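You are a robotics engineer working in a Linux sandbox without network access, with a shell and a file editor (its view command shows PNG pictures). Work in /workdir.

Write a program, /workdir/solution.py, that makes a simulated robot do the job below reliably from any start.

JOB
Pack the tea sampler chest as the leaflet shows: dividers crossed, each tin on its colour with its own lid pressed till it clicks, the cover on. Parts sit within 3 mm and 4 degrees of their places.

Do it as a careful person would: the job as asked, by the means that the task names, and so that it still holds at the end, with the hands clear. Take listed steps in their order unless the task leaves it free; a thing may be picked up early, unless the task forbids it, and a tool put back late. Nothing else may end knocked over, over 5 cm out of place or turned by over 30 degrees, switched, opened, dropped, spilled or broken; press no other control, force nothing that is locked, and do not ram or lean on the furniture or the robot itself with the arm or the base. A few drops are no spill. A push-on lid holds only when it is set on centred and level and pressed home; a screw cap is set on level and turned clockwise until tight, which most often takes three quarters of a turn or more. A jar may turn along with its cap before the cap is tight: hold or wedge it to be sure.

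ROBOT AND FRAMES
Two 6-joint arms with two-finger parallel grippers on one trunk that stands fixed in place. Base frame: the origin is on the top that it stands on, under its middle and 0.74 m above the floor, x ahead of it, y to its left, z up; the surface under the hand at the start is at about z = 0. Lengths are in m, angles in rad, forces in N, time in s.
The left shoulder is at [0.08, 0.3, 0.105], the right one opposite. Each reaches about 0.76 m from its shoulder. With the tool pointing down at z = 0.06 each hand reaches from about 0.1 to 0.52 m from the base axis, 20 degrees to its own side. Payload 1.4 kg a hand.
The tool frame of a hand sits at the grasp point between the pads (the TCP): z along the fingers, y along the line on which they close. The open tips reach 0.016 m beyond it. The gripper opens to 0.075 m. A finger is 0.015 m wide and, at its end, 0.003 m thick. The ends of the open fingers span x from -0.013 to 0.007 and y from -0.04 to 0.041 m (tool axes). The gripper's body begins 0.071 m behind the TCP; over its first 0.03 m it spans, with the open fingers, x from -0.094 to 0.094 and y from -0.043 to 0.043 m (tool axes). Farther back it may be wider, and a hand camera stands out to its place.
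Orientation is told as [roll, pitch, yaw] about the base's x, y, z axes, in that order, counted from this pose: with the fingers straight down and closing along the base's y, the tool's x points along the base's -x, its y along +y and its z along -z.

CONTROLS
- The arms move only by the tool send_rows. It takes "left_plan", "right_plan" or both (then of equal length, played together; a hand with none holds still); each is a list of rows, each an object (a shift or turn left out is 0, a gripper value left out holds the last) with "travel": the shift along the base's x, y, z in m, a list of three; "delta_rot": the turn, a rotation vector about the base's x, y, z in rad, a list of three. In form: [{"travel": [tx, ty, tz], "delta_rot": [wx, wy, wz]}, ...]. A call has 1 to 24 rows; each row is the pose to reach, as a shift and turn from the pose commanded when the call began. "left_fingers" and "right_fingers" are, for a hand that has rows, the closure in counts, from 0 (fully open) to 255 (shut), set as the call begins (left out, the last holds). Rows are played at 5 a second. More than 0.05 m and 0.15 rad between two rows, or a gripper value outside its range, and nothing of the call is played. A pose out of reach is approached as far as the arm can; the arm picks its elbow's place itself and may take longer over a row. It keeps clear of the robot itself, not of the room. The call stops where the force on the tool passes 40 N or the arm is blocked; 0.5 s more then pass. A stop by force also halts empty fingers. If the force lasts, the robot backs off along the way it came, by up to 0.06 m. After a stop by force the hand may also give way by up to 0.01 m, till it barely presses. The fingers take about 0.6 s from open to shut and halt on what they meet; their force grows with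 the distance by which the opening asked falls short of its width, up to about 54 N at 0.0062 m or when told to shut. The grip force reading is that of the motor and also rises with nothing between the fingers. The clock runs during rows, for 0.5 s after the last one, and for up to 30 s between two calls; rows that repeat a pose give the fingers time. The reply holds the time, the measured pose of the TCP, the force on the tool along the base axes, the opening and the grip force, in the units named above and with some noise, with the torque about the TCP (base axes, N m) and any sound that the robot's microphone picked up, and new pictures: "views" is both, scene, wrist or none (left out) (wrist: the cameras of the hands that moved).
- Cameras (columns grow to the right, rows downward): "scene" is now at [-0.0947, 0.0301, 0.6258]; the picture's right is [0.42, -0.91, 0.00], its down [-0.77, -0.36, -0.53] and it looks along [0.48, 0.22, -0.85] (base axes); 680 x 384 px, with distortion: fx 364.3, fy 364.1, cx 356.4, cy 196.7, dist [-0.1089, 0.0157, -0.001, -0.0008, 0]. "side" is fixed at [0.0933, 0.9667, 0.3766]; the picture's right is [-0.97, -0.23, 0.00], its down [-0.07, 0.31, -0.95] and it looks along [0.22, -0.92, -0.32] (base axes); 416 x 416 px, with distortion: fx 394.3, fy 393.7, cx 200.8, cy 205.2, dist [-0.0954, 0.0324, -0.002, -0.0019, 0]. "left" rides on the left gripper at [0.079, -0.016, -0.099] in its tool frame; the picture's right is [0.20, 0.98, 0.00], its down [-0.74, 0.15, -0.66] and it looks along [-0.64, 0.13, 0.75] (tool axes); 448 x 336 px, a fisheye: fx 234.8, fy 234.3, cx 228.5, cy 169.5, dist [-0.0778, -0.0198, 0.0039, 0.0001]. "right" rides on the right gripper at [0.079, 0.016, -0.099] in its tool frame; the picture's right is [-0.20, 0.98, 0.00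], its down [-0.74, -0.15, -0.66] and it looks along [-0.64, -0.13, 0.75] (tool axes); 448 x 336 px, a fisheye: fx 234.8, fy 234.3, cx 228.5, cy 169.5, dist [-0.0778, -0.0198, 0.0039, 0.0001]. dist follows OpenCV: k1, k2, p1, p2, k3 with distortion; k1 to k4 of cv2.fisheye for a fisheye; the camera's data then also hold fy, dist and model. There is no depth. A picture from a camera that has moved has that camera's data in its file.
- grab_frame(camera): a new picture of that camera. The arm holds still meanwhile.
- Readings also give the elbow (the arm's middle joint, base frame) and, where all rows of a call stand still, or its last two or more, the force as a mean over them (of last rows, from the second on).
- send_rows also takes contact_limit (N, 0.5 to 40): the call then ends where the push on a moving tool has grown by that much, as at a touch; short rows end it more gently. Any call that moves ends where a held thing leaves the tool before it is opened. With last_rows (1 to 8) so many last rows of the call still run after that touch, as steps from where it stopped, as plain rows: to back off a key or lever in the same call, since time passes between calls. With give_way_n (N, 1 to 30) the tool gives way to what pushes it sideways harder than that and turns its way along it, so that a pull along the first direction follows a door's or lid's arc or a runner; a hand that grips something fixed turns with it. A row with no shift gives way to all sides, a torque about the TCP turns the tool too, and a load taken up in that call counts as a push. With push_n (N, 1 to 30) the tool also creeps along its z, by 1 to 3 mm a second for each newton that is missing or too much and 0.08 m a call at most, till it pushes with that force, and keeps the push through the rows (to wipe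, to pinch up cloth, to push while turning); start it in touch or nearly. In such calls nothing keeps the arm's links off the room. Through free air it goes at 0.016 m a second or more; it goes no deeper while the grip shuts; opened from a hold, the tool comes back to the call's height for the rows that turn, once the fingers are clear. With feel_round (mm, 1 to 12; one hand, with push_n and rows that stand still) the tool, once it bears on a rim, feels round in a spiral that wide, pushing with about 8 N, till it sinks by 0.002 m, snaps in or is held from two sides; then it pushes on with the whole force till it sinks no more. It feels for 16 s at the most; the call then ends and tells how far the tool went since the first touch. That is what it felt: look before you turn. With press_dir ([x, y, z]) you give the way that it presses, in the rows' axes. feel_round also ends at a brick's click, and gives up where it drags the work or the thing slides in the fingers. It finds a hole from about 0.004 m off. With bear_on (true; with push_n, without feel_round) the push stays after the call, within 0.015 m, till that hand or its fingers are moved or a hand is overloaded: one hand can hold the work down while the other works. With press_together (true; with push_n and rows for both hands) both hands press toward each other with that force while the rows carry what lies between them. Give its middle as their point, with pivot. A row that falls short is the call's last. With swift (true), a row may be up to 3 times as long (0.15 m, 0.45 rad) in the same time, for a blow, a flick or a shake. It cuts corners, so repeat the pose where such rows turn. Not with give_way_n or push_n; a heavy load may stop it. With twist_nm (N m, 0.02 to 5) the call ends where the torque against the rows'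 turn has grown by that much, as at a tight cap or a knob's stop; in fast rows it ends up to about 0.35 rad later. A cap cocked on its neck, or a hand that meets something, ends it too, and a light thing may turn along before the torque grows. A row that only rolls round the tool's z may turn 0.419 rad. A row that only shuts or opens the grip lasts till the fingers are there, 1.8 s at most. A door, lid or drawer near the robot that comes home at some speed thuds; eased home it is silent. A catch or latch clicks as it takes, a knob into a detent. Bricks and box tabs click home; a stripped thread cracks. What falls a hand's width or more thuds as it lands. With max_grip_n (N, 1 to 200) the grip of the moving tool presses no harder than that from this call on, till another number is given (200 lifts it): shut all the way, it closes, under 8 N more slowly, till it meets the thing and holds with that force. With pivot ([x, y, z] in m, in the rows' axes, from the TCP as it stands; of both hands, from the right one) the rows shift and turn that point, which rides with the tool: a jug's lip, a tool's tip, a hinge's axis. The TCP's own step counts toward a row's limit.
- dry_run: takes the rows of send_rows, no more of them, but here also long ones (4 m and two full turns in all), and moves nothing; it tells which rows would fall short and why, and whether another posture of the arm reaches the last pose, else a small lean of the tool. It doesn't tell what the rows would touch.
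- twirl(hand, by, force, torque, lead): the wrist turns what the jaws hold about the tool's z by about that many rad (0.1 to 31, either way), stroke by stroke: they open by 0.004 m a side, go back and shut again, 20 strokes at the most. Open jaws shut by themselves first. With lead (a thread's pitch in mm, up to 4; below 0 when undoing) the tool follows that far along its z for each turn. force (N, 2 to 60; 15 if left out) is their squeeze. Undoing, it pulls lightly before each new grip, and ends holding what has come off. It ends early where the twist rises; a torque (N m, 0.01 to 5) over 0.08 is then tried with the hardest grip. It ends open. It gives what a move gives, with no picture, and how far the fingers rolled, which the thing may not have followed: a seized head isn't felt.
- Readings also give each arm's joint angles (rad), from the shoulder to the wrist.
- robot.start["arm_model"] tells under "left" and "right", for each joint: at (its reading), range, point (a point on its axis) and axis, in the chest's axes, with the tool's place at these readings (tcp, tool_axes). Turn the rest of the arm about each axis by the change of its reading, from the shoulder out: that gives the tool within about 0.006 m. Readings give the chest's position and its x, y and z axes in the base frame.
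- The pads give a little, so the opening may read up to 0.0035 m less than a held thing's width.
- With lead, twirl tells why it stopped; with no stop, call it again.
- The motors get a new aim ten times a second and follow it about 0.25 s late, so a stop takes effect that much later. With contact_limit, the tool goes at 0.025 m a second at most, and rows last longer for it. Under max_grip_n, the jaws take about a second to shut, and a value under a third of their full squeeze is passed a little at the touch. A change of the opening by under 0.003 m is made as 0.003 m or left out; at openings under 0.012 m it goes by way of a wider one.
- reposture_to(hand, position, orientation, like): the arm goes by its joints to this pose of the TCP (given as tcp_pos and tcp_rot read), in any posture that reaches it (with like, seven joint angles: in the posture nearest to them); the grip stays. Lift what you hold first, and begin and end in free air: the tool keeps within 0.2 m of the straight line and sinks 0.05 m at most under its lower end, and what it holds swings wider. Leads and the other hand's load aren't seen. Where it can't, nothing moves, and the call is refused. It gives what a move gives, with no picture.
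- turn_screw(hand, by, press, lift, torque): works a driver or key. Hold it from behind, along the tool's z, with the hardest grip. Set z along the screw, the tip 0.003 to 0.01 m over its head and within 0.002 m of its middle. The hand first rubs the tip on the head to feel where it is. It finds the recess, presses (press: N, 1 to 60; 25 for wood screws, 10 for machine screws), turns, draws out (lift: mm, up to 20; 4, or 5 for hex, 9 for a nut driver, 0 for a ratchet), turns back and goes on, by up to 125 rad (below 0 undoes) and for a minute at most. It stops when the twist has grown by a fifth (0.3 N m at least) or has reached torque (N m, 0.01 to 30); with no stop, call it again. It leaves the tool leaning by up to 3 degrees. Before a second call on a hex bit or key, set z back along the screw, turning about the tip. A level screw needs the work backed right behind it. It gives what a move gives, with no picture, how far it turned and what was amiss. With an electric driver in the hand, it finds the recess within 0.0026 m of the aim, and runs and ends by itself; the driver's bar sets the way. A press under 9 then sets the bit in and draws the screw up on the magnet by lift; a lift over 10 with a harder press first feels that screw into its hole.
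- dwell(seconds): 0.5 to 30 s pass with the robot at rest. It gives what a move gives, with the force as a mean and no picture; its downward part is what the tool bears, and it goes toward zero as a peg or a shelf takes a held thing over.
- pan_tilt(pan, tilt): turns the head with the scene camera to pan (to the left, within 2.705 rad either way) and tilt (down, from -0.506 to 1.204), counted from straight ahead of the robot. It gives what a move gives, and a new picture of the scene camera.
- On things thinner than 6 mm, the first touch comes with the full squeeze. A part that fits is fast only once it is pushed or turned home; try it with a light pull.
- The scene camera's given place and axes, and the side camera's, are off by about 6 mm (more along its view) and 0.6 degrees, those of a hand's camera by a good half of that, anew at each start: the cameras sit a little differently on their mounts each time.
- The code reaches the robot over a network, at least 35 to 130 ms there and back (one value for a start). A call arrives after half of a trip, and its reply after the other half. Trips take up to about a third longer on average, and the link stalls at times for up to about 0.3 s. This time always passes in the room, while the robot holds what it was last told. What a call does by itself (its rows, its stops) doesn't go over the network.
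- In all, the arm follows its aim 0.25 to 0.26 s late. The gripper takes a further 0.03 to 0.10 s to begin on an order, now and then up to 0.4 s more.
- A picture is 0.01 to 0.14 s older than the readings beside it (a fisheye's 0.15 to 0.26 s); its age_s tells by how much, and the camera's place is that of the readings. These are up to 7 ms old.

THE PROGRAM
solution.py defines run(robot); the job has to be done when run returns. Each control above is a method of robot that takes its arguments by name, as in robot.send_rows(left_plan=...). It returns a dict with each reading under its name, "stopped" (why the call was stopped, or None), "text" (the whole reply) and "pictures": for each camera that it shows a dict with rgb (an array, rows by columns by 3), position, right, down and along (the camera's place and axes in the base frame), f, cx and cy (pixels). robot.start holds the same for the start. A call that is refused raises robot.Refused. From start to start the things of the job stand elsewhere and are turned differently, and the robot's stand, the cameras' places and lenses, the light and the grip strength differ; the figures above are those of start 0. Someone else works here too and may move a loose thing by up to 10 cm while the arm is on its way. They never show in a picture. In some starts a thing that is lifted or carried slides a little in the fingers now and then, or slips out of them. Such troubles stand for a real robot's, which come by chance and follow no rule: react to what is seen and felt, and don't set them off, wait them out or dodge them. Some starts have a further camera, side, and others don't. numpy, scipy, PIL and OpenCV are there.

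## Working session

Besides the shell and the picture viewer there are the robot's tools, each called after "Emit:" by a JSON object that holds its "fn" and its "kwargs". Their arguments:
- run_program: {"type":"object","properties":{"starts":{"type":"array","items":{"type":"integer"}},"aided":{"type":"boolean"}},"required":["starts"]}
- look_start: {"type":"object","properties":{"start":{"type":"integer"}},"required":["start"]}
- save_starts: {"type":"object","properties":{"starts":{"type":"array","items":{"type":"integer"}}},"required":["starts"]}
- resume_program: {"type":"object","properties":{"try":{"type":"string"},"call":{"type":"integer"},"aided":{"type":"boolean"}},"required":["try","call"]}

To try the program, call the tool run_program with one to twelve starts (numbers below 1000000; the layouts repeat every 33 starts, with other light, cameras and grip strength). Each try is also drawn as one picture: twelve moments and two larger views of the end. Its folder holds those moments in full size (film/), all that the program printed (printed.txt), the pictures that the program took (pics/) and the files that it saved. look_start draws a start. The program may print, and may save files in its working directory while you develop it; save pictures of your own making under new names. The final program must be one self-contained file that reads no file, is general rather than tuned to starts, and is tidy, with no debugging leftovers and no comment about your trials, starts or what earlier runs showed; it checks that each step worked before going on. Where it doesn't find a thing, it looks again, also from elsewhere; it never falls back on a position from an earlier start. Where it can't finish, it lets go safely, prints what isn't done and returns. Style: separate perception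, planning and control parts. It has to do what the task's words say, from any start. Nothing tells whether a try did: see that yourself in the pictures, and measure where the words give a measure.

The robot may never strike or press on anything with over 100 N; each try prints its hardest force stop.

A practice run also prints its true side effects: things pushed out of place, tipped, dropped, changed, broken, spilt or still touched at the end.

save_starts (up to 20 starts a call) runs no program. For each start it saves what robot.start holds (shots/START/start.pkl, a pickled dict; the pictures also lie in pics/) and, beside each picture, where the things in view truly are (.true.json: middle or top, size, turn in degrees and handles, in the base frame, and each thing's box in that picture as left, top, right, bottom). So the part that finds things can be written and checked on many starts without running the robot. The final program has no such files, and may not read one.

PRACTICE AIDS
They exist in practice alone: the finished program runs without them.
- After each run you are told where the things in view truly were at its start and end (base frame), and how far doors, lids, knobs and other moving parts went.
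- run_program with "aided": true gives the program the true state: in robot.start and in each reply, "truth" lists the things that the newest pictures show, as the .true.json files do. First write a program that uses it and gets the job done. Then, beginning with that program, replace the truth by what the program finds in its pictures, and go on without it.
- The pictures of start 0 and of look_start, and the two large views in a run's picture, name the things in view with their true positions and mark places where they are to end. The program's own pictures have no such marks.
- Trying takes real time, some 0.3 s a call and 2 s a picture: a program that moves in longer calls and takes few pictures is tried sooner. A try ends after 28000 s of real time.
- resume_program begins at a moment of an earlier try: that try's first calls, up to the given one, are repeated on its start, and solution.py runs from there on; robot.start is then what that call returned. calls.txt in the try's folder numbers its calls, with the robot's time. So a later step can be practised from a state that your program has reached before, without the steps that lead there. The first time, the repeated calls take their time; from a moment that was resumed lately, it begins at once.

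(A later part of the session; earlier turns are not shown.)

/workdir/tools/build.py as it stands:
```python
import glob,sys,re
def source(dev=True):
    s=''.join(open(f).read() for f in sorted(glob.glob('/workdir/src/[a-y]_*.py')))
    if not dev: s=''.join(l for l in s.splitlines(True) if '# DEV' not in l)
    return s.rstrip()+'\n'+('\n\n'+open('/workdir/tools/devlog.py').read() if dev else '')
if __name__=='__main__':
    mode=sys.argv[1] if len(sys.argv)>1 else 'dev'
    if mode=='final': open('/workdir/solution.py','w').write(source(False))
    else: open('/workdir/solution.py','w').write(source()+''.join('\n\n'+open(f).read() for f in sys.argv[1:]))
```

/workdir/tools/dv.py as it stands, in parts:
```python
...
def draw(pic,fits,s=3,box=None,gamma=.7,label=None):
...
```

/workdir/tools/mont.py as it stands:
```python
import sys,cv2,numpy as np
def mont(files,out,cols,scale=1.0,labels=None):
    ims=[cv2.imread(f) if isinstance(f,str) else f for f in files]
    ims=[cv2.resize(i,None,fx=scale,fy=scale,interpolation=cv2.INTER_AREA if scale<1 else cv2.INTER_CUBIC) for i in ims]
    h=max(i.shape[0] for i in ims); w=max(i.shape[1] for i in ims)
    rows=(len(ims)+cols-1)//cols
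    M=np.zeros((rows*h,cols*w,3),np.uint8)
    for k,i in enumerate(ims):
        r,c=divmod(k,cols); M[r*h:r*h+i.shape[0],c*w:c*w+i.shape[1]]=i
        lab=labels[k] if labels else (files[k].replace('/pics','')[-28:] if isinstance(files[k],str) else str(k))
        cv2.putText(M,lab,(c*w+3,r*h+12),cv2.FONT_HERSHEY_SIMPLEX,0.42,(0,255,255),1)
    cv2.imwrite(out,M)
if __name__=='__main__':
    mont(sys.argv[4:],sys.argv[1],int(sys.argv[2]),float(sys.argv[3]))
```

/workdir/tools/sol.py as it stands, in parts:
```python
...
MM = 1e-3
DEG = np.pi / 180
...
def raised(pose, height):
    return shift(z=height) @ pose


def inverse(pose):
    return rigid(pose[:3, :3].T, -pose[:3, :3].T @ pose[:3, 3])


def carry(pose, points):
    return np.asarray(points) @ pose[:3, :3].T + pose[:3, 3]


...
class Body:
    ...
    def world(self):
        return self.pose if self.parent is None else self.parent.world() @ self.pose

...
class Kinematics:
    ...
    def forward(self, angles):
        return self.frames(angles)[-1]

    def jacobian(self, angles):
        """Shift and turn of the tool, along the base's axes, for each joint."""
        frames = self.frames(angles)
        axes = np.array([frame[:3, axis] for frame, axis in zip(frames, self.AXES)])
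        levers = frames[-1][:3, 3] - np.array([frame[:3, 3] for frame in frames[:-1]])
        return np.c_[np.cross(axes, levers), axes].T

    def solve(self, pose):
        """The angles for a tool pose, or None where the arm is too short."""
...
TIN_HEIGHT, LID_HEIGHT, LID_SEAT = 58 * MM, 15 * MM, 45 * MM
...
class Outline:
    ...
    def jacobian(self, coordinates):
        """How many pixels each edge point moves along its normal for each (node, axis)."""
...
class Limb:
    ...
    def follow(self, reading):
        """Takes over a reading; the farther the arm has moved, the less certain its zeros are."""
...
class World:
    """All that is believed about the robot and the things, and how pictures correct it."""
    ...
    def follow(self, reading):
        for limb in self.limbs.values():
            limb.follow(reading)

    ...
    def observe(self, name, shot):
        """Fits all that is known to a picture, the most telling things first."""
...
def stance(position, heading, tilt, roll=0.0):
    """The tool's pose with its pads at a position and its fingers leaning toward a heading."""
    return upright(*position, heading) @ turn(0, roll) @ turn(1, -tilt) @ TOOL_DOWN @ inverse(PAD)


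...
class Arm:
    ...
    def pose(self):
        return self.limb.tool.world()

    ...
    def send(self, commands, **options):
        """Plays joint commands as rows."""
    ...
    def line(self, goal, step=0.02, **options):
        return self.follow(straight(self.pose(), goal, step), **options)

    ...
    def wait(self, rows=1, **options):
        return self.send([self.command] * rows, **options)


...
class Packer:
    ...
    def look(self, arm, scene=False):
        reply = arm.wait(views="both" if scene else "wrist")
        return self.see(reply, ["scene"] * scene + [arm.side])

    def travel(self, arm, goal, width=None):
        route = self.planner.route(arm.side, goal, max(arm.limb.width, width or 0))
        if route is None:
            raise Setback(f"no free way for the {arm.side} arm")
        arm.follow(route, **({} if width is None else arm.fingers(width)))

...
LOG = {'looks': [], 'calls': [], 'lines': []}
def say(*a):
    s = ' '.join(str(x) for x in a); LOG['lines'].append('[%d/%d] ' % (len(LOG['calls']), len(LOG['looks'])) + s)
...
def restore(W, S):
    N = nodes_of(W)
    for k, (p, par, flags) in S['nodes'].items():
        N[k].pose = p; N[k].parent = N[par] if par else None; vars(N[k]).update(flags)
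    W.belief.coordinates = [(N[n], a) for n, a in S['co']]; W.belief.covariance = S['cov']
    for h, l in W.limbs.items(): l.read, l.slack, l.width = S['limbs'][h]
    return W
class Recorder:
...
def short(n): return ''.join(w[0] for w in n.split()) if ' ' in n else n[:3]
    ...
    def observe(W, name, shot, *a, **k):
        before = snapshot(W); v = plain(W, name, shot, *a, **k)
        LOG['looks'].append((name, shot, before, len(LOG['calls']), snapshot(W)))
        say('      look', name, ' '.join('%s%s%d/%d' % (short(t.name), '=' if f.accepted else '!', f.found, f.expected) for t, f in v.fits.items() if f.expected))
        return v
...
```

```bash
cd /workdir; grep -v ' home ' runs/012_start30/notes.txt | cut -c1-170 | head -75; grep -E 'tin |lid |cover |down|TEXT|left \[|width' runs/012_start30/notes.txt | tail -42 | cut -c1-200
```

```text
[0/1]       look scene 
[3/2]       look scene lea=524/565 che=590/696 cov=592/692 dd=166/181 blo=116/167 pd=151/173 bt=130/143 yt=130/135 rt=141/146 bl=106/112 gt=142/148 gl=100/106 rl=97/101 y
[3/2] dark divider left 10 2.8
[6/3]       look left cov=684/790 dd=82/91 blo=108/142 pd=97/117 che=240/278 gl=93/94 bt=51/55 rt=63/73 yl=92/93 bl=95/96 gt=49/57 rl=38/54
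[8/4]       look left dd=78/95 blo=149/186 pd=93/122 cov=460/682 che=192/218 gl=92/94 yl=41/41 bl=94/96 rl!0/32
[10/5]       look left dd=83/97 blo=117/156 pd=86/112 cov=385/556 che=104/118 gl=92/94 yl=20/20 bl=94/95
[10/5]   grip miss [-0.5 -0.5  0.3 -0.1 -0.1  0.1]
[11/5]   width 0.0019 54.3
[13/6]       look left dd=66/75 cov=652/785 blo=114/146 pd=107/124 che=215/272 gl=93/94 yl=95/96 bl=94/96 yt!0/32 rl=93/96
[15/7]       look scene lea=249/284 che=459/557 cov=296/353 dd=79/124 blo=116/128 pd=104/127 bt=131/143 yt=126/133 rt=144/146 bl=110/114 gt=141/148 gl=100/106 rl=98/102 y
[15/8]       look left che=466/481 dd=59/75 bt=45/45 rt=116/119 gl=35/41 yl=89/94 yt!1/30 bl=94/95 rl=94/95
[17/9]       look left che=446/467 dd=61/75 bt=42/42 gl=32/36 yl=90/94 rt=94/98 bl=94/95 yt!0/42 rl=94/95
[17/9]   miss [ -0.2   0.7 -41.    0.1  -0.3   0.1]
[23/10]       look left che=450/467 dd=64/75 bt=41/41 gl=30/33 yl=90/94 rt=89/92 bl=94/95 yt!0/35 rl=95/96
[23/10]   miss [ -1.    0.1 -35.6  -0.2   0.3  -0.1]
[28/11]       look left che=459/475 dd=63/75 bt=35/36 gl=31/34 yl=84/87 rt=91/94 bl=93/95 yt!0/30 rl=94/96
[28/11]   miss [  0.1  -0.4 -33.8  -0.3   0.    0.4]
[29/11]   down [-0.2 -0.4  0.3 -0.2  0.4  0.5] [0.4, -0.2, 4.2] None
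[30/12]       look left che=469/486 dd!29/75 yl=58/59 rt=66/70 bl=93/94 rl=93/96
[30/12]   seen [-0.2 -0.2  0.4 -0.3  0.4  0.4]
[33/13]       look left che=470/514 dd!0/51 bt=79/85 gl=38/42 rt=75/78 yl=89/94 bl=94/95 rl=94/95
[33/13]   left [ 0.4 -0.8  3.1 -0.6  0.1  0.4]
[33/13] pale divider left 10 2.5
[35/14]       look left cov=522/677 pd=102/120 blo=138/162 che=269/379 dd=16/24 gl=93/95 rt=116/132 bl=94/96 gt=30/37 rl!52/96
[37/15]       look left cov=464/558 pd=103/113 blo=115/155 che=176/223 dd!15/44 gl=93/95 bl=92/95 rl!29/57
[39/16]       look left cov=408/535 pd=90/112 blo=81/121 che=53/54 dd!24/43 gl=93/94 bl=83/87
[39/16]   grip miss [-0.  -0.1  0.1 -0.1 -0.1  0.2]
[40/16]   width 0.0019 53.5
[42/17]       look left pd!27/47 cov=565/739 blo=110/149 che=202/291 gl=91/95 bt!0/37 yl=28/30 bl=93/95 yt=40/62 rl=93/96
[45/18]       look scene lea=349/373 che=400/490 cov=576/675 dd=49/78 blo=204/224 bt=128/144 yt=126/134 rt=141/146 bl=110/114 gt=140/148 gl=99/106 rl=99/102
[45/19]       look left che=583/649 pd=40/46 dd=42/62 cov=503/650 blo=126/132 bt=144/154 rt=147/156 gt=152/159
[47/20]       look left che=553/592 pd=38/45 dd=63/90 cov=463/625 blo=92/99 bt=148/157 rt=154/158 gt=131/143
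[47/20]   miss [ -1.4  -0.9 -39.9   0.2  -0.1   0.1]
[52/21]       look left che=547/581 pd=37/45 dd=62/89 cov=470/620 blo=92/99 bt=148/156 rt=152/157 gt=134/144
[52/21]   miss [  0.7   0.  -36.8   0.1  -0.2   0.3]
[55/22]       look left che=553/582 pd=38/45 dd=68/90 cov=446/618 blo=90/99 bt=147/156 rt=148/157 gt=129/139
[55/22]   miss [ -0.6   0.3 -35.2  -0.3   0.3   0.2]
[63/23]       look left che=549/574 pd=36/45 dd=57/88 cov=451/612 blo=91/99 bt=145/156 rt=151/157 gt=122/133
[63/23]   miss [  0.3  -0.6 -34.2   0.1  -0.2  -0. ]
[64/23]   down [ 0.1  0.1 -1.2  0.6 -0.2  0. ] [1.1, -0.5, 6.0] None
[65/24]       look left che=482/514 dd!38/76 cov=363/556 blo=67/75 bt=139/145 rt=153/156 gt=64/78
[65/24]   seen [-0.3  0.  -0.6  0.5 -0.2  0.1]
[68/25]       look left che=558/606 dd!54/93 pd=27/27 cov=423/595 blo=112/119 bt=145/154 rt=151/158 yl=29/35 gt=139/152
[68/25]   left [ 1.  -0.9  3.9  0.2 -0.6 -0.1]
[68/25] red tin left 40 4.6
[70/26]       look left rt=121/126 yt=93/95 gt=148/152
[72/27]       look left rt=145/154 yt=66/70 gt=92/113
[78/28]       look left bt=35/51 rt=143/150 yt!18/38 gt=58/62
[78/28]   grip miss [ 0.9  0.2  0.1 -0.3  0.2  0.1]
[79/28]   width 0.0526 53.8
[81/29]       look left rt=122/147 yt=86/89 gt=144/155
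[83/30]       look scene lea=380/402 che=440/490 cov=304/359 dd!75/146 blo=202/224 pd=27/36 rt=29/32 bt=125/144 yt=122/128 bl=110/114 gt=141/148 gl=100/106 rl=97/101
[83/31]       look left che=278/290 cov=531/623 dd!30/53 pd=26/40 rt=117/146 bt=82/86 gt=143/154
[85/32]       look left che=254/269 dd!41/93 pd=40/52 cov=531/615 rt=109/146 bt=70/76 gt=104/137
[85/32]   miss [  0.7  -2.9 -40.2  -0.6  -0.3   0. ]
[87/33]       look left che=272/286 dd!51/93 pd=36/45 cov=508/601 rt=102/146 bt=75/79 gt=100/135
[87/33]   miss [  2.2   2.  -34.3   0.2  -0.6   0.2]
[91/34]       look left che=254/272 dd!53/93 pd=37/49 cov=508/603 rt=106/146 bt=69/74 gt=99/134
[91/34]   miss [ -1.   -0.5 -37.   -0.5   0.4   0.3]
[92/34]   down [-0.1 -0.9 -2.3 -0.4  0.6  0.3] [-1.7, 0.8, 4.9] None
[93/35]       look left che=273/306 dd!46/87 pd=49/51 cov=380/587 rt=59/97 bt!27/57 gt=91/94
[93/35]   seen [ 0.2 -2.5 -0.4 -0.7  0.3  0.2]
[96/36]       look left che=220/229 dd=44/69 pd=32/36 cov=547/622 rt=82/115 bt=83/87 yl=24/24 gt=125/144
[96/36]   left [ 0.9 -2.5 -0.4 -0.4  0.4  0.2]
[96/36] yellow tin right 50 10.8
[100/37]       look right yt=89/99 bt=64/65 gt=155/157 yl=35/35
[102/38]       look right yt=132/150 bt=65/85 gt!42/77
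[107/39]       look right yt=84/94 rl=24/26 bt=48/51
[107/39]   grip miss [-1.1 -1.6  3.  -0.5 -0.5  0.2]
[108/39]   width 0.0528 53.9
[110/40]       look right yt=80/92 bt=74/77 yl=25/27
[112/41]       look scene lea=417/449 che=403/506 cov=598/694 dd=97/149 blo=206/224 pd=51/71 bt=43/49 rt=82/102 bl=110/114 gl=100/106 rl=97/101 yl=97/100
[112/42]       look right che=251/284 dd=40/63 pd=41/63 cov=310/491 yt=66/91 blo=85/125 rt=67/89
[114/43]       look right che=273/370 dd!36/65 pd!22/60 cov!199/346 bt=30/32 yt!52/93 rt=50/64 blo=90/137
[114/43]   miss [  5.1   0.5 -39.9   0.4  -0.8  -0.5]
[11/5]   width 0.0019 54.3
[29/11]   down [-0.2 -0.4  0.3 -0.2  0.4  0.5] [0.4, -0.2, 4.2] None
[33/13]   left [ 0.4 -0.8  3.1 -0.6  0.1  0.4]
[40/16]   width 0.0019 53.5
[64/23]   down [ 0.1  0.1 -1.2  0.6 -0.2  0. ] [1.1, -0.5, 6.0] None
[68/25]   left [ 1.  -0.9  3.9  0.2 -0.6 -0.1]
[68/25] red tin left 40 4.6
[79/28]   width 0.0526 53.8
[92/34]   down [-0.1 -0.9 -2.3 -0.4  0.6  0.3] [-1.7, 0.8, 4.9] None
[96/36]   left [ 0.9 -2.5 -0.4 -0.4  0.4  0.2]
[96/36] yellow tin right 50 10.8
[108/39]   width 0.0528 53.9
[120/45]   down [-1.7 -2.5 -1.3 -0.1  1.3 -0.1] [-0.6, -1.1, 2.8] None
[124/47]   left [-2.1 -1.2  0.1  0.1  0.1  0. ]
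[124/47] green tin right 20 2.4
[132/50]   width 0.0523 54.0
[149/58]   down [ 0.5 -0.5 -1.3 -0.4 -0.5 -0.4] [0.2, 0.8, 2.5] None
[153/60]   left [ 1.4  0.3 -0.1  0.2 -0.5 -0.4]
[153/60] blue tin right 20 3.2
[160/63]   width 0.0526 54.2
[170/68]   down [-0.3  1.  -1.7 -0.1  0.1  0.6] [0.5, 0.2, 6.5] None
[174/70]   left [-0.   2.1  0.3  0.3 -0.4  0.6]
[174/70] red lid right 20 0.8
[181/73]   width 0.054 53.6
[201/79]   down [-0.5 -0.7 -1.9 -0.3  0.8  0.3] [0.8, 2.1, 2.9] None
[205/81]   left [-0.7 -0.7 -3.  -0.3  0.1  0.2]
[205/81] yellow lid right 40 4.7
[212/84]   width 0.054 53.5
[225/89]   down [ -6.4  -8.8 -13.9  -2.6   2.1   0.1] [-0.4, -0.6, 6.5] None
[229/91]   left [-1.3 -6.  -1.1 -1.7  0.7 -0.1]
[229/91] green lid right 20 0.9
[236/94]   width 0.054 54.2
[256/101]   down [-0.2 -1.  -2.5 -0.4 -0.1 -0.2] [0.6, 0.5, 7.9] None
[260/103]   left [-1.2 -0.9 -2.6  0.2  0.4 -0.2]
[260/103] blue lid right 20 0.8
[268/106]   width 0.054 53.5
[299/114]   down [-0.5 -0.6 -4.3 -0.6 -0.4  0.1] [-0.1, -0.2, 7.6] None
[303/116]   left [-0.1 -0.1 -3.8 -0.4 -0.3  0.1]
[303/116] cover left 50 9.3
[311/119]   width 0.0228 54.1
[353/126]       TEXT stops so far: 1 | stopped in row 4 (left hand): the arm was blocked; the commanded pose is now the measured one
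```

View /workdir/runs/012_start30/film.png

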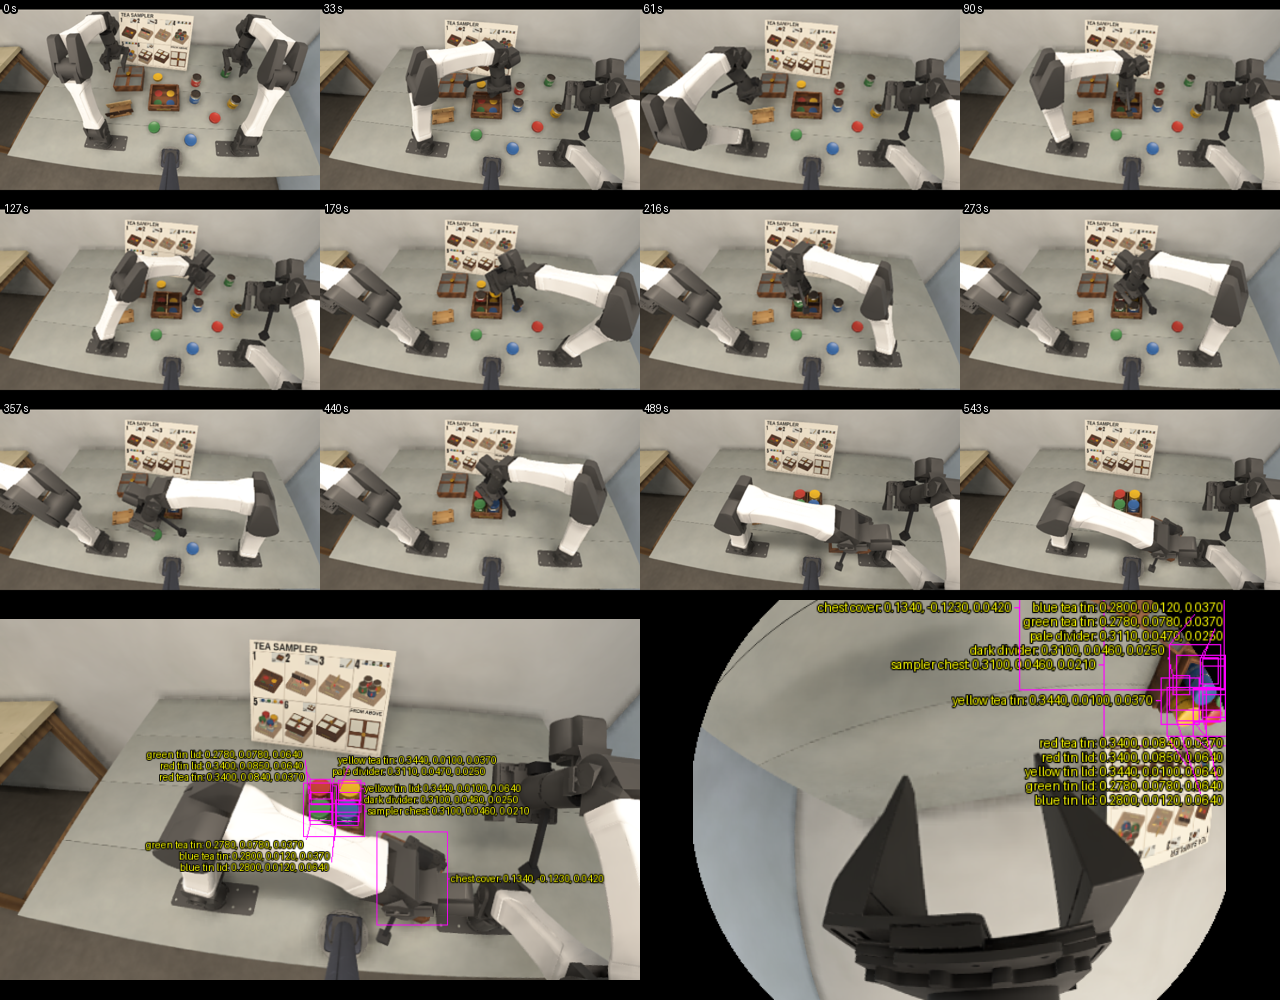

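```bash
cd /workdir; cat > tools/look.py <<'E'
import sys; sys.path[:0]=['/workdir/tools','/workdir/tmp']
from dv import *
def load(run):
    d=glob.glob(f'/workdir/runs/{run}*')[0];L=pickle.load(open(d+'/log.pkl','rb'));return L
def redo(L,k):
    name,shot,before,call,after=L['looks'][k-1];W=restore(World(L['start']),before);return W,W.observe(name,shot)
if __name__=='__main__':
    L=load(sys.argv[1]);ims=[];S=float(os.environ.get('S',1.5));box=eval(os.environ.get('BOX','None'))
    for k in map(int,sys.argv[2:]):
        W,v=redo(L,k);ims.append(draw(v.picture,[] if os.environ.get('RAW') else list(v.fits.values()),S,box if v.picture.fisheye else eval(os.environ.get('SBOX','(140,0,588,336)'))))
        print(k,' '.join('%s%s%d/%d'%(short(t.name),'=' if f.accepted else '!',f.found,f.expected) for t,f in v.fits.items() if f.expected))
    mont(ims,'/workdir/tmp/m.png',int(os.environ.get('C',3)),labels=sys.argv[2:])
E
S=2 BOX='(70,30,370,270)' python3 tools/look.py 012 11 12 13 23 25 34 58 78 79
```

```text
11 che=459/475 dd=63/75 bt=35/36 gl=31/34 yl=84/87 rt=91/94 bl=93/95 yt!0/30 rl=94/96
12 che=469/486 dd!29/75 yl=58/59 rt=66/70 bl=93/94 rl=93/96
13 che=470/514 dd!0/51 bt=79/85 gl=38/42 rt=75/78 yl=89/94 bl=94/95 rl=94/95
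23 che=549/574 pd=36/45 dd=57/88 cov=451/612 blo=91/99 bt=145/156 rt=151/157 gt=122/133
25 che=558/606 dd!54/93 pd=27/27 cov=423/595 blo=112/119 bt=145/154 rt=151/158 yl=29/35 gt=139/152
34 che=254/272 dd!53/93 pd=37/49 cov=508/603 rt=106/146 bt=69/74 gt=99/134
58 che=374/432 dd=35/57 pd=89/140 cov=236/344 gt!91/162 blo=148/172 yt=93/118 bt=76/86
78 che=116/122 dd!9/21 pd=28/45 cov=314/409 bt=34/35 gt=93/128 yt=105/131 blo=192/239 rt=30/42 rl=65/88 yl=47/48
79 che=115/121 dd!9/22 pd=27/44 cov=312/409 bt=34/35 gt=93/127 blo=190/239 yt=102/129 rt=28/42 rl=63/88 yl=47/48
```

View /workdir/tmp/m.png

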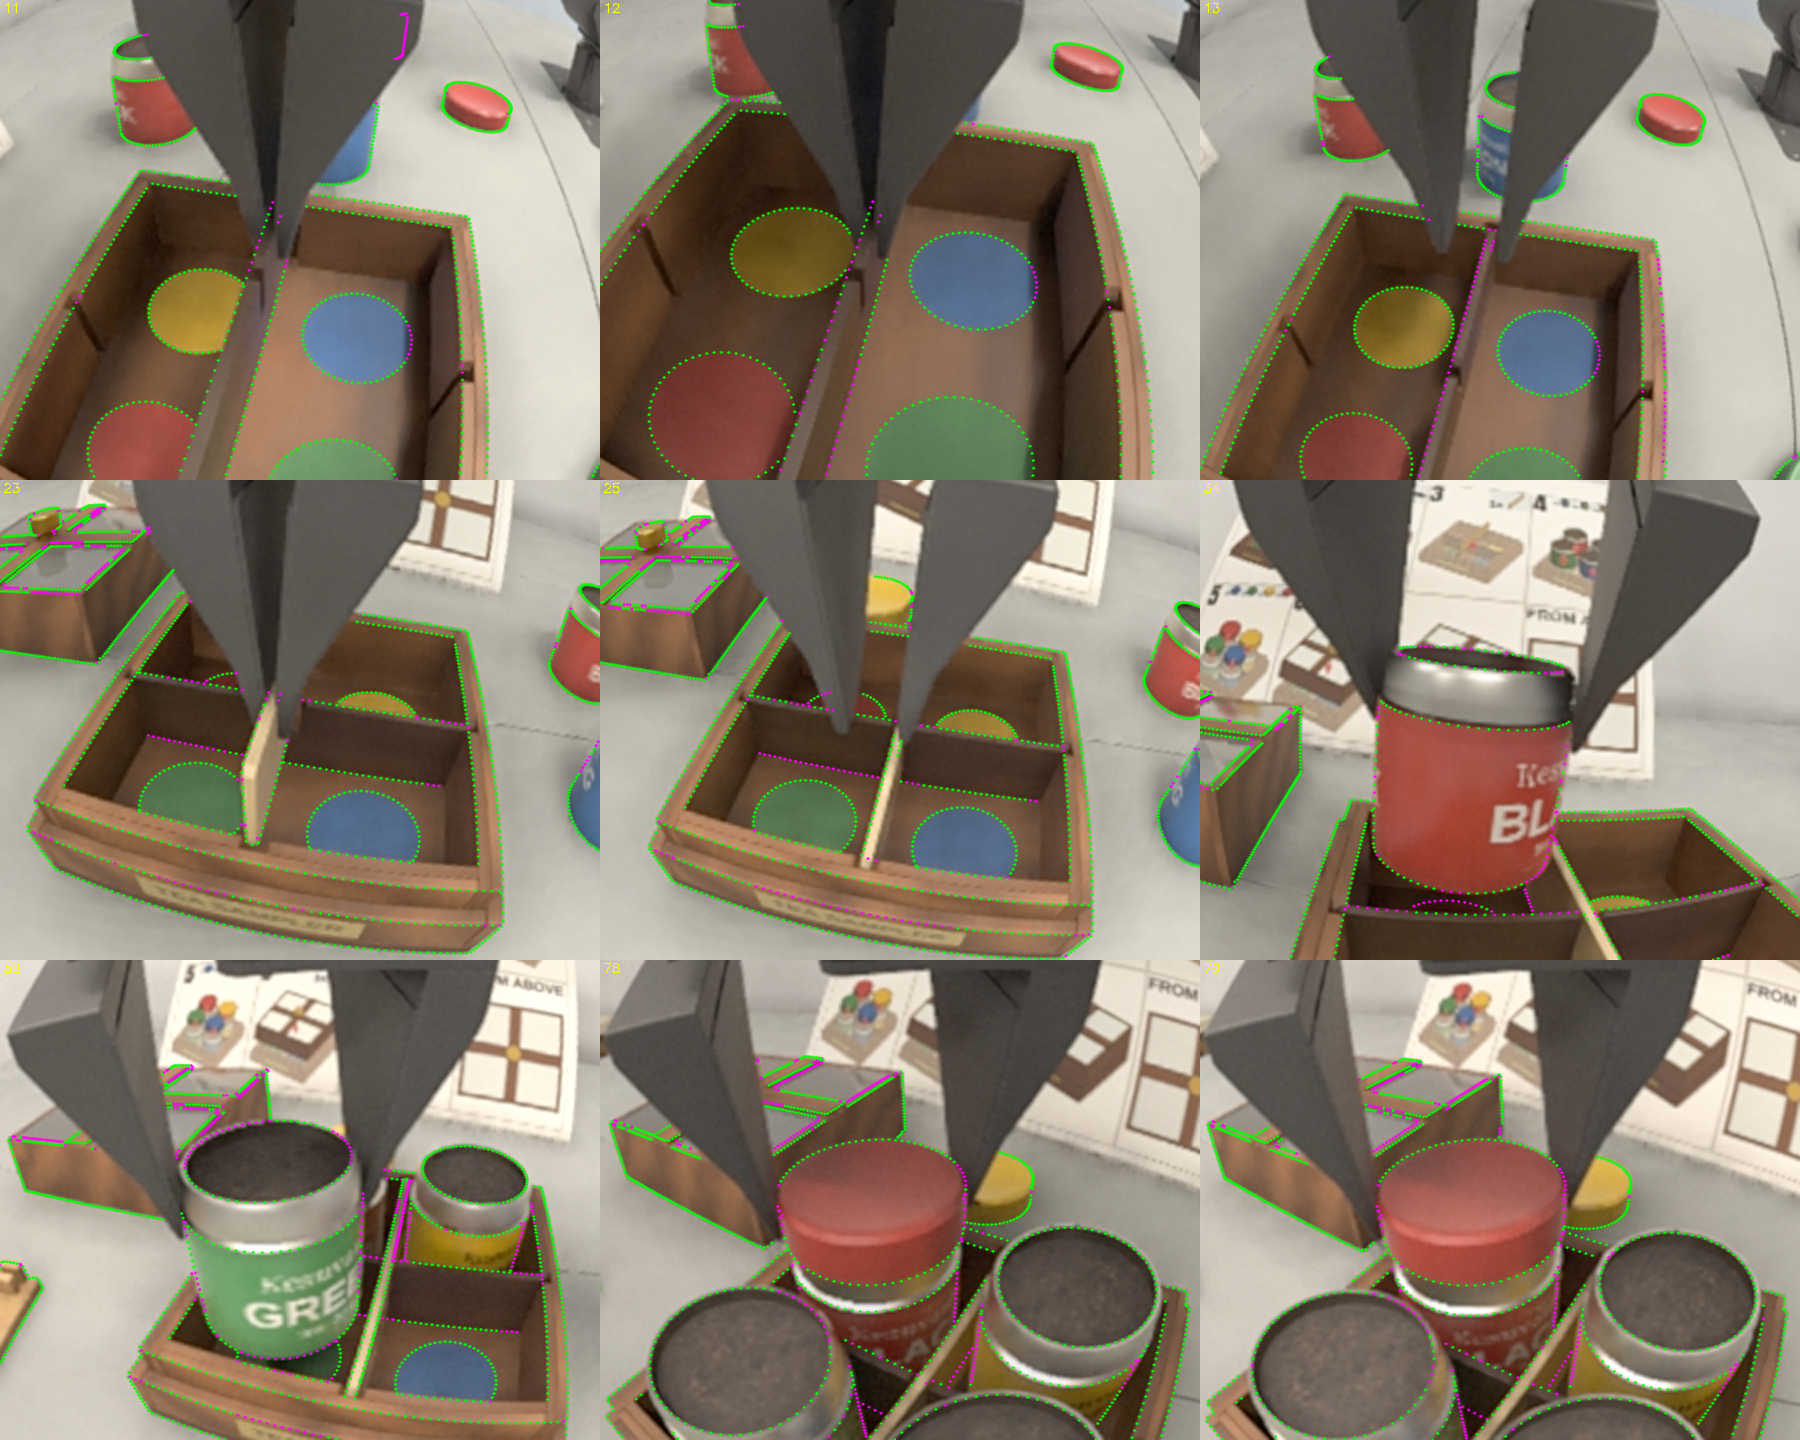

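```bash
cd /workdir; cat > tools/resume.py <<'E'
def resumed(robot, run, look):
    import glob
    L = pickle.load(open(glob.glob('/workdir/runs/%s*' % run)[0] + '/log.pkl', 'rb'))
    P = Packer(robot); restore(P.world, L['looks'][look - 1][4]); P.world.follow(robot.start)
    return P
E
cat > tmp/x1.py <<'E'
def _run(robot):
    P = resumed(robot, '012', 116); arm = P.arms['right']; W = P.world; K = arm.kinematics
    def rep(tag, r, lid):
        tip = carry(inverse(lid.world()) @ arm.pose(), [1.5e-3, 0, 15.5e-3]) / MM
        tau = K.jacobian(arm.limb.read).T @ np.r_[r['right_ft_force'], r['right_torque']]
        say(tag, 'tip', tip, 'F', r['right_ft_force'], 'dq', (arm.command - arm.limb.read) * 1e3, 'tau', tau.round(2).tolist(), 't', r['t'])
    def over(lid, tilt, h):
        x, y, z = lid.world()[:3, 3]; heading = np.arctan2(y + .3, x - .06)
        return stance((x, y, z + LID_HEIGHT + 0.0035 + h), heading, tilt * DEG)
    for name, mode in (('blue lid', 0), ('green lid', 1), ('yellow lid', 2)):
        lid = W.things[name]
        P.travel(arm, over(lid, 15, 0.02), 0.0)
        P.look(arm)
        rep('above', arm.line(over(lid, 15, 0.002), 0.006), lid)
        try:
            if mode == 0:
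                for k in range(1, 12):
                    r = arm.send([K.solve(raised(K.forward(arm.command), -0.004))] * 2); rep('down%d' % k, r, lid)
                    if r['right_ft_force'][2] > 33: break
            elif mode == 1:
                for f in (8, 15, 22, 30):
                    rep('push%d' % f, arm.wait(10, push_n=f, press_dir=[0, 0, -1]), lid)
            else:
                rep('push30', arm.wait(15, push_n=30, press_dir=[0, 0, -1]), lid)
        except Setback as e: say(e)
        P.look(arm)
        rep('up', arm.line(over(lid, 15, 0.02), 0.008, free=False), lid)
        P.look(arm)
        say([(t['name'], t['centre']) for t in LOG['calls'][-1][2]['truth'] if 'lid' in t['name'] or 'chest' in t['name']])
E
python3 tools/build.py tools/resume.py tmp/x1.py; sed -n '298,306p' runs/012_start30/calls.txt | cut -c1-150
```

```text
298 452.2 s send_rows
299 454.3 s send_rows
300 455.0 s send_rows
301 457.4 s send_rows
302 458.8 s send_rows
303 459.5 s send_rows
304 466.7 s send_rows
305 471.3 s send_rows
306 472.1 s send_rows
```

Emit:
{"fn": "resume_program", "kwargs": {"try": "012_start30", "call": 303, "aided": true}}

```text
start 30: the program ran to its end; ended at 509 s after 34 calls; force stops 0; side effects: red tin lid is still touched; yellow tin is still touched; picture: runs/013_start30/film.png
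truly, at the start (base frame, m): sampler chest middle [0.31, 0.046, 0.021], turned -88.0 degrees; dark divider middle [0.202, 0.259, 0.025], turned -74.0 degrees; pale divider middle [0.252, 0.273, 0.025], turned -74.0 degrees; red tea tin middle [0.425, -0.125, 0.029], turned -147.0 degrees; yellow tea tin middle [0.292, -0.315, 0.029], turned -3.0 degrees; green tea tin middle [0.505, -0.311, 0.029], turned -154.0 degrees; blue tea tin middle [0.312, -0.113, 0.029], turned -140.0 degrees; chest cover middle [0.424, 0.252, 0.035], turned -86.0 degrees; red tin lid middle [0.207, -0.21, 0.008], turned 150.0 degrees; yellow tin lid middle [0.455, 0.094, 0.008], turned 119.0 degrees; green tin lid middle [0.144, 0.083, 0.008], turned -87.0 degrees; blue tin lid middle [0.092, -0.087, 0.008], turned -158.0 degrees; divider block middle [0.227, 0.266, 0.01], turned -74.0 degrees; leaflet middle [0.637, 0.123, 0.133], turned -96.0 degrees
truly, at the end (base frame, m): sampler chest middle [0.319, 0.045, 0.021], turned -87.0 degrees; dark divider middle [0.319, 0.045, 0.025], turned -87.0 degrees; pale divider middle [0.319, 0.045, 0.025], turned 3.0 degrees; red tea tin middle [0.35, 0.084, 0.037], turned -96.0 degrees; yellow tea tin middle [0.354, 0.009, 0.037], turned 43.0 degrees; green tea tin middle [0.285, 0.078, 0.037], turned -103.0 degrees; blue tea tin middle [0.29, 0.012, 0.037], turned -123.0 degrees; chest cover middle [0.424, 0.252, 0.035], turned -86.0 degrees; red tin lid middle [0.348, 0.063, 0.083], turned -146.0 degrees; yellow tin lid middle [0.445, 0.013, 0.008], turned 132.0 degrees; green tin lid middle [0.285, 0.078, 0.063], turned -96.0 degrees; blue tin lid middle [0.29, 0.012, 0.063], turned -171.0 degrees; divider block middle [0.223, 0.266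, 0.01], turned -75.0 degrees; leaflet middle [0.637, 0.123, 0.133], turned -96.0 degrees
calls 34 looks 9 cpu 5 t 509.3
```

```bash
cd /workdir; grep -v ' look ' runs/013_start30/notes.txt | cut -c1-330; python3 tools/mont.py tmp/m.png 4 0.6 runs/013_start30/film/*.png
```

```text
[3/1] above tip [-0.1  1.8 22.6] F [-0.5, 0.3, 0.1] dq [  8.6  16.2  28.6 -22.1 -13.5  11.4] tau [0.24, -0.04, -0.02, 0.01, 0.1, -0.01] t 463.9
[4/1] down1 tip [-0.5  1.2 18.3] F [0.7, 0.5, 0.8] dq [  7.9  15.6  27.7 -24.6 -13.8  10.1] tau [-0.12, -0.31, -0.44, -0.22, -0.04, -0.0] t 464.9
[5/1] down2 tip [-0.6  1.2 16.7] F [0.6, 0.6, 4.8] dq [  7.5  19.   34.9 -33.3 -13.7  10.5] tau [-0.07, -1.69, -1.46, -0.24, -0.05, -0.01] t 465.8
[6/1] down3 tip [-0.5  1.8 15.5] F [-0.2, 0.8, 6.8] dq [  7.2  23.7  42.9 -40.9 -13.7  10.8] tau [0.23, -2.4, -1.93, -0.21, 0.1, -0.04] t 466.8
[7/1] down4 tip [-0.7  2.  15.4] F [0.1, 0.5, 8.3] dq [  4.2  27.4  53.2 -52.9  -8.4  11.8] tau [0.08, -2.94, -2.32, -0.22, -0.01, 0.0] t 467.7
[8/1] down5 tip [-0.6  2.3 15.2] F [0.3, -0.5, 10.4] dq [  4.3  37.8  53.1 -54.3  -8.5  11.7] tau [-0.27, -3.69, -2.72, -0.11, -0.15, -0.03] t 468.7
[9/1] down6 tip [-0.5  2.5 14.5] F [-0.1, -1.5, 12.4] dq [  4.7  46.6  53.9 -56.8  -8.9  10.3] tau [-0.33, -4.35, -2.96, 0.12, -0.19, 0.02] t 469.6
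[10/1]       TEXT heard: snap
[10/1] down7 tip [-0.5  2.4 14. ] F [-0.7, -0.8, 12.2] dq [  4.9  50.7  62.4 -68.3  -9.   10.2] tau [0.03, -4.33, -3.02, 0.02, -0.05, 0.0] t 470.6
[11/1] down8 tip [-0.4  2.7 13.7] F [-0.4, -2.4, 14.2] dq [  5.2  60.5  63.2 -70.9  -9.1   9.9] tau [-0.41, -4.99, -3.25, 0.27, -0.19, 0.05] t 471.5
[12/1] down9 tip [-0.3  2.9 13.7] F [-1.5, -1.9, 16.1] dq [  4.5  67.8  68.6 -78.6  -9.   10.5] tau [0.04, -5.66, -3.72, 0.26, -0.09, 0.02] t 472.5
[13/1] down10 tip [-0.3  3.2 13.5] F [-2.0, -2.2, 17.5] dq [  3.9  75.2  73.3 -85.9  -8.8  11.2] tau [0.13, -6.19, -4.01, 0.3, -0.0, -0.01] t 473.4
[14/1] down11 tip [-0.4  3.6 13.3] F [-1.9, -2.5, 19.0] dq [  2.6  86.4  72.7 -87.4  -6.5  12.4] tau [0.01, -6.72, -4.41, 0.28, -0.07, -0.01] t 474.4
[16/2] up tip [-1.9  1.8 39.2] F [-1.5, -1.2, -1.9] dq [ -3.8  15.1  15.2 -10.2  -1.5  10.6] tau [0.19, 0.65, 0.93, 0.46, 0.08, -0.03] t 476.9
[17/3] [('sampler chest', [0.31, 0.047, 0.021]), ('chest cover', [0.424, 0.252, 0.035]), ('red tin lid', [0.34, 0.085, 0.064]), ('yellow tin lid', [0.357, 0.031, 0.065]), ('green tin lid', [0.278, 0.079, 0.064]), ('blue tin lid', [0.282, 0.014, 0.063])]
[20/4] above tip [-0.4  2.4 22. ] F [0.4, -0.7, 0.3] dq [ -6.5  20.5  26.2 -17.5   1.6  -3.5] tau [-0.3, -0.1, 0.03, 0.11, -0.12, 0.04] t 482.2
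[21/4] push8 tip [-0.9  2.3 16.4] F [0.8, 0.5, 8.8] dq [-4.8 32.  -8.  14.3 -0.4 -3.2] tau [-0.18, -3.63, -2.56, -0.34, -0.14, 0.05] t 484.8
[22/4] push15 tip [-0.9  3.5 15.5] F [-1.1, -1.3, 12.9] dq [ -6.2  51.5 -44.5  52.2   0.2  -1. ] tau [0.12, -5.24, -3.08, 0.18, -0.01, -0.01] t 487.3
[23/4] push22 tip [-1.4  4.5 14.4] F [-2.7, -3.2, 19.5] dq [  -5.2   86.4 -107.6  115.4   -2.6   -0. ] tau [0.34, -7.97, -4.49, 0.42, 0.04, 0.0] t 489.9
[24/4]       TEXT heard: snap
[24/4] push30 tip [-2.1  5.9 10.1] F [-3.0, -5.8, 26.6] dq [  -4.5  103.8 -155.1  167.5   -6.5    0.3] tau [-0.12, -10.9, -6.02, 0.61, -0.09, 0.03] t 492.4
[26/5] up tip [-1.8  5.4 20.8] F [-3.0, -4.8, 21.1] dq [  -3.8  114.2 -217.7  218.3  -28.7   16.6] tau [0.12, -8.71, -4.63, 0.67, -0.04, 0.05] t 495.0
[27/6] [('sampler chest', [0.31, 0.047, 0.021]), ('chest cover', [0.424, 0.252, 0.035]), ('red tin lid', [0.341, 0.086, 0.064]), ('yellow tin lid', [0.357, 0.031, 0.065]), ('green tin lid', [0.281, 0.083, 0.062]), ('blue tin lid', [0.282, 0.014, 0.063])]
[30/7] above tip [-37.2   3.9  13.5] F [-9.8, -1.7, 21.3] dq [ -47.8  104.5 -208.   242.6 -196.5   47.5] tau [3.05, -8.8, -4.28, 1.01, 1.54, -0.28] t 501.5
[31/7] push30 tip [-18.6   5.   -6.2] F [-9.1, -2.0, 26.3] dq [ -34.6   91.  -263.7  303.9 -127.4   38.8] tau [2.4, -10.53, -5.32, 1.06, 0.97, -0.34] t 505.1
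[33/8] up tip [-23.8   6.5  -1.5] F [-10.7, 1.2, 19.9] dq [ -60.9  110.1 -352.2  396.9 -170.6   59.1] tau [3.77, -8.32, -4.23, 0.64, 1.56, -0.54] t 508.5
[34/9] [('sampler chest', [0.319, 0.045, 0.021]), ('chest cover', [0.424, 0.252, 0.035]), ('red tin lid', [0.348, 0.063, 0.083]), ('yellow tin lid', [0.445, 0.013, 0.008]), ('green tin lid', [0.285, 0.078, 0.063]), ('blue tin lid', [0.29, 0.012, 0.063])]
```

View /workdir/tmp/m.png

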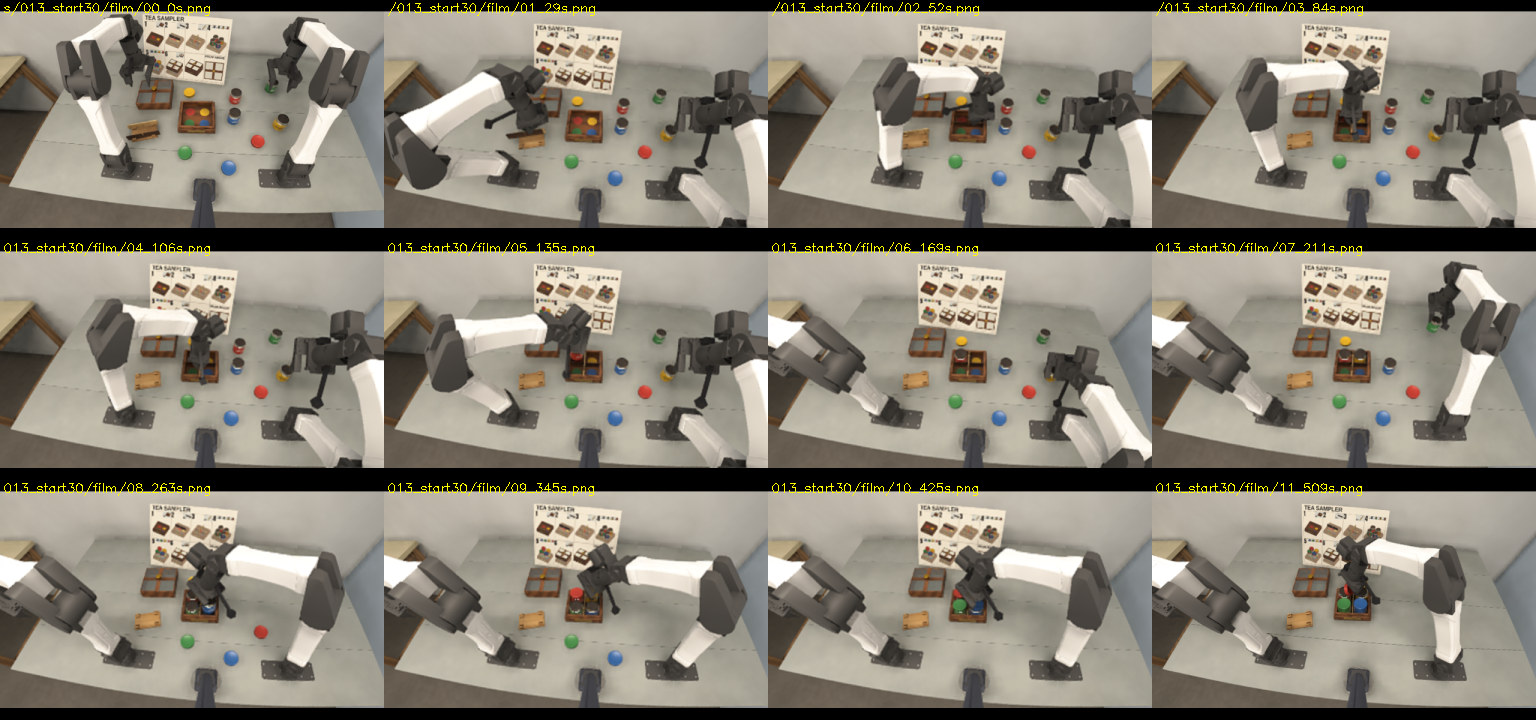

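```bash
cd /workdir; RAW=1 S=4 C=3 BOX='(140,70,290,240)' python3 tools/look.py 012 52 75 79 >/dev/null; python3 - <<'E'
import pickle
L=pickle.load(open('/workdir/runs/013_start30/log.pkl','rb'))
r=L['calls'][9][2];print([k for k in r if not k.startswith(('left','right'))],r.get('heard'))
E
```

```text
['stopped', 'text', 't', 'chest position', 'chest axes', 'head pan, tilt', 'heard', 'truth', 'pictures'] snap
```

View /workdir/tmp/m.png

```text
read_image /workdir/tmp/m.png failed: ret.returncode=1, ret.stderr=b'convert: the picture is 5376x1344 pixels; each side may be at most 4096\n'
```

```bash
cd /workdir; RAW=1 S=3.5 C=3 BOX='(150,90,300,240)' python3 tools/look.py 012 51 74 79 >/dev/null
```

```text
(no output)
```

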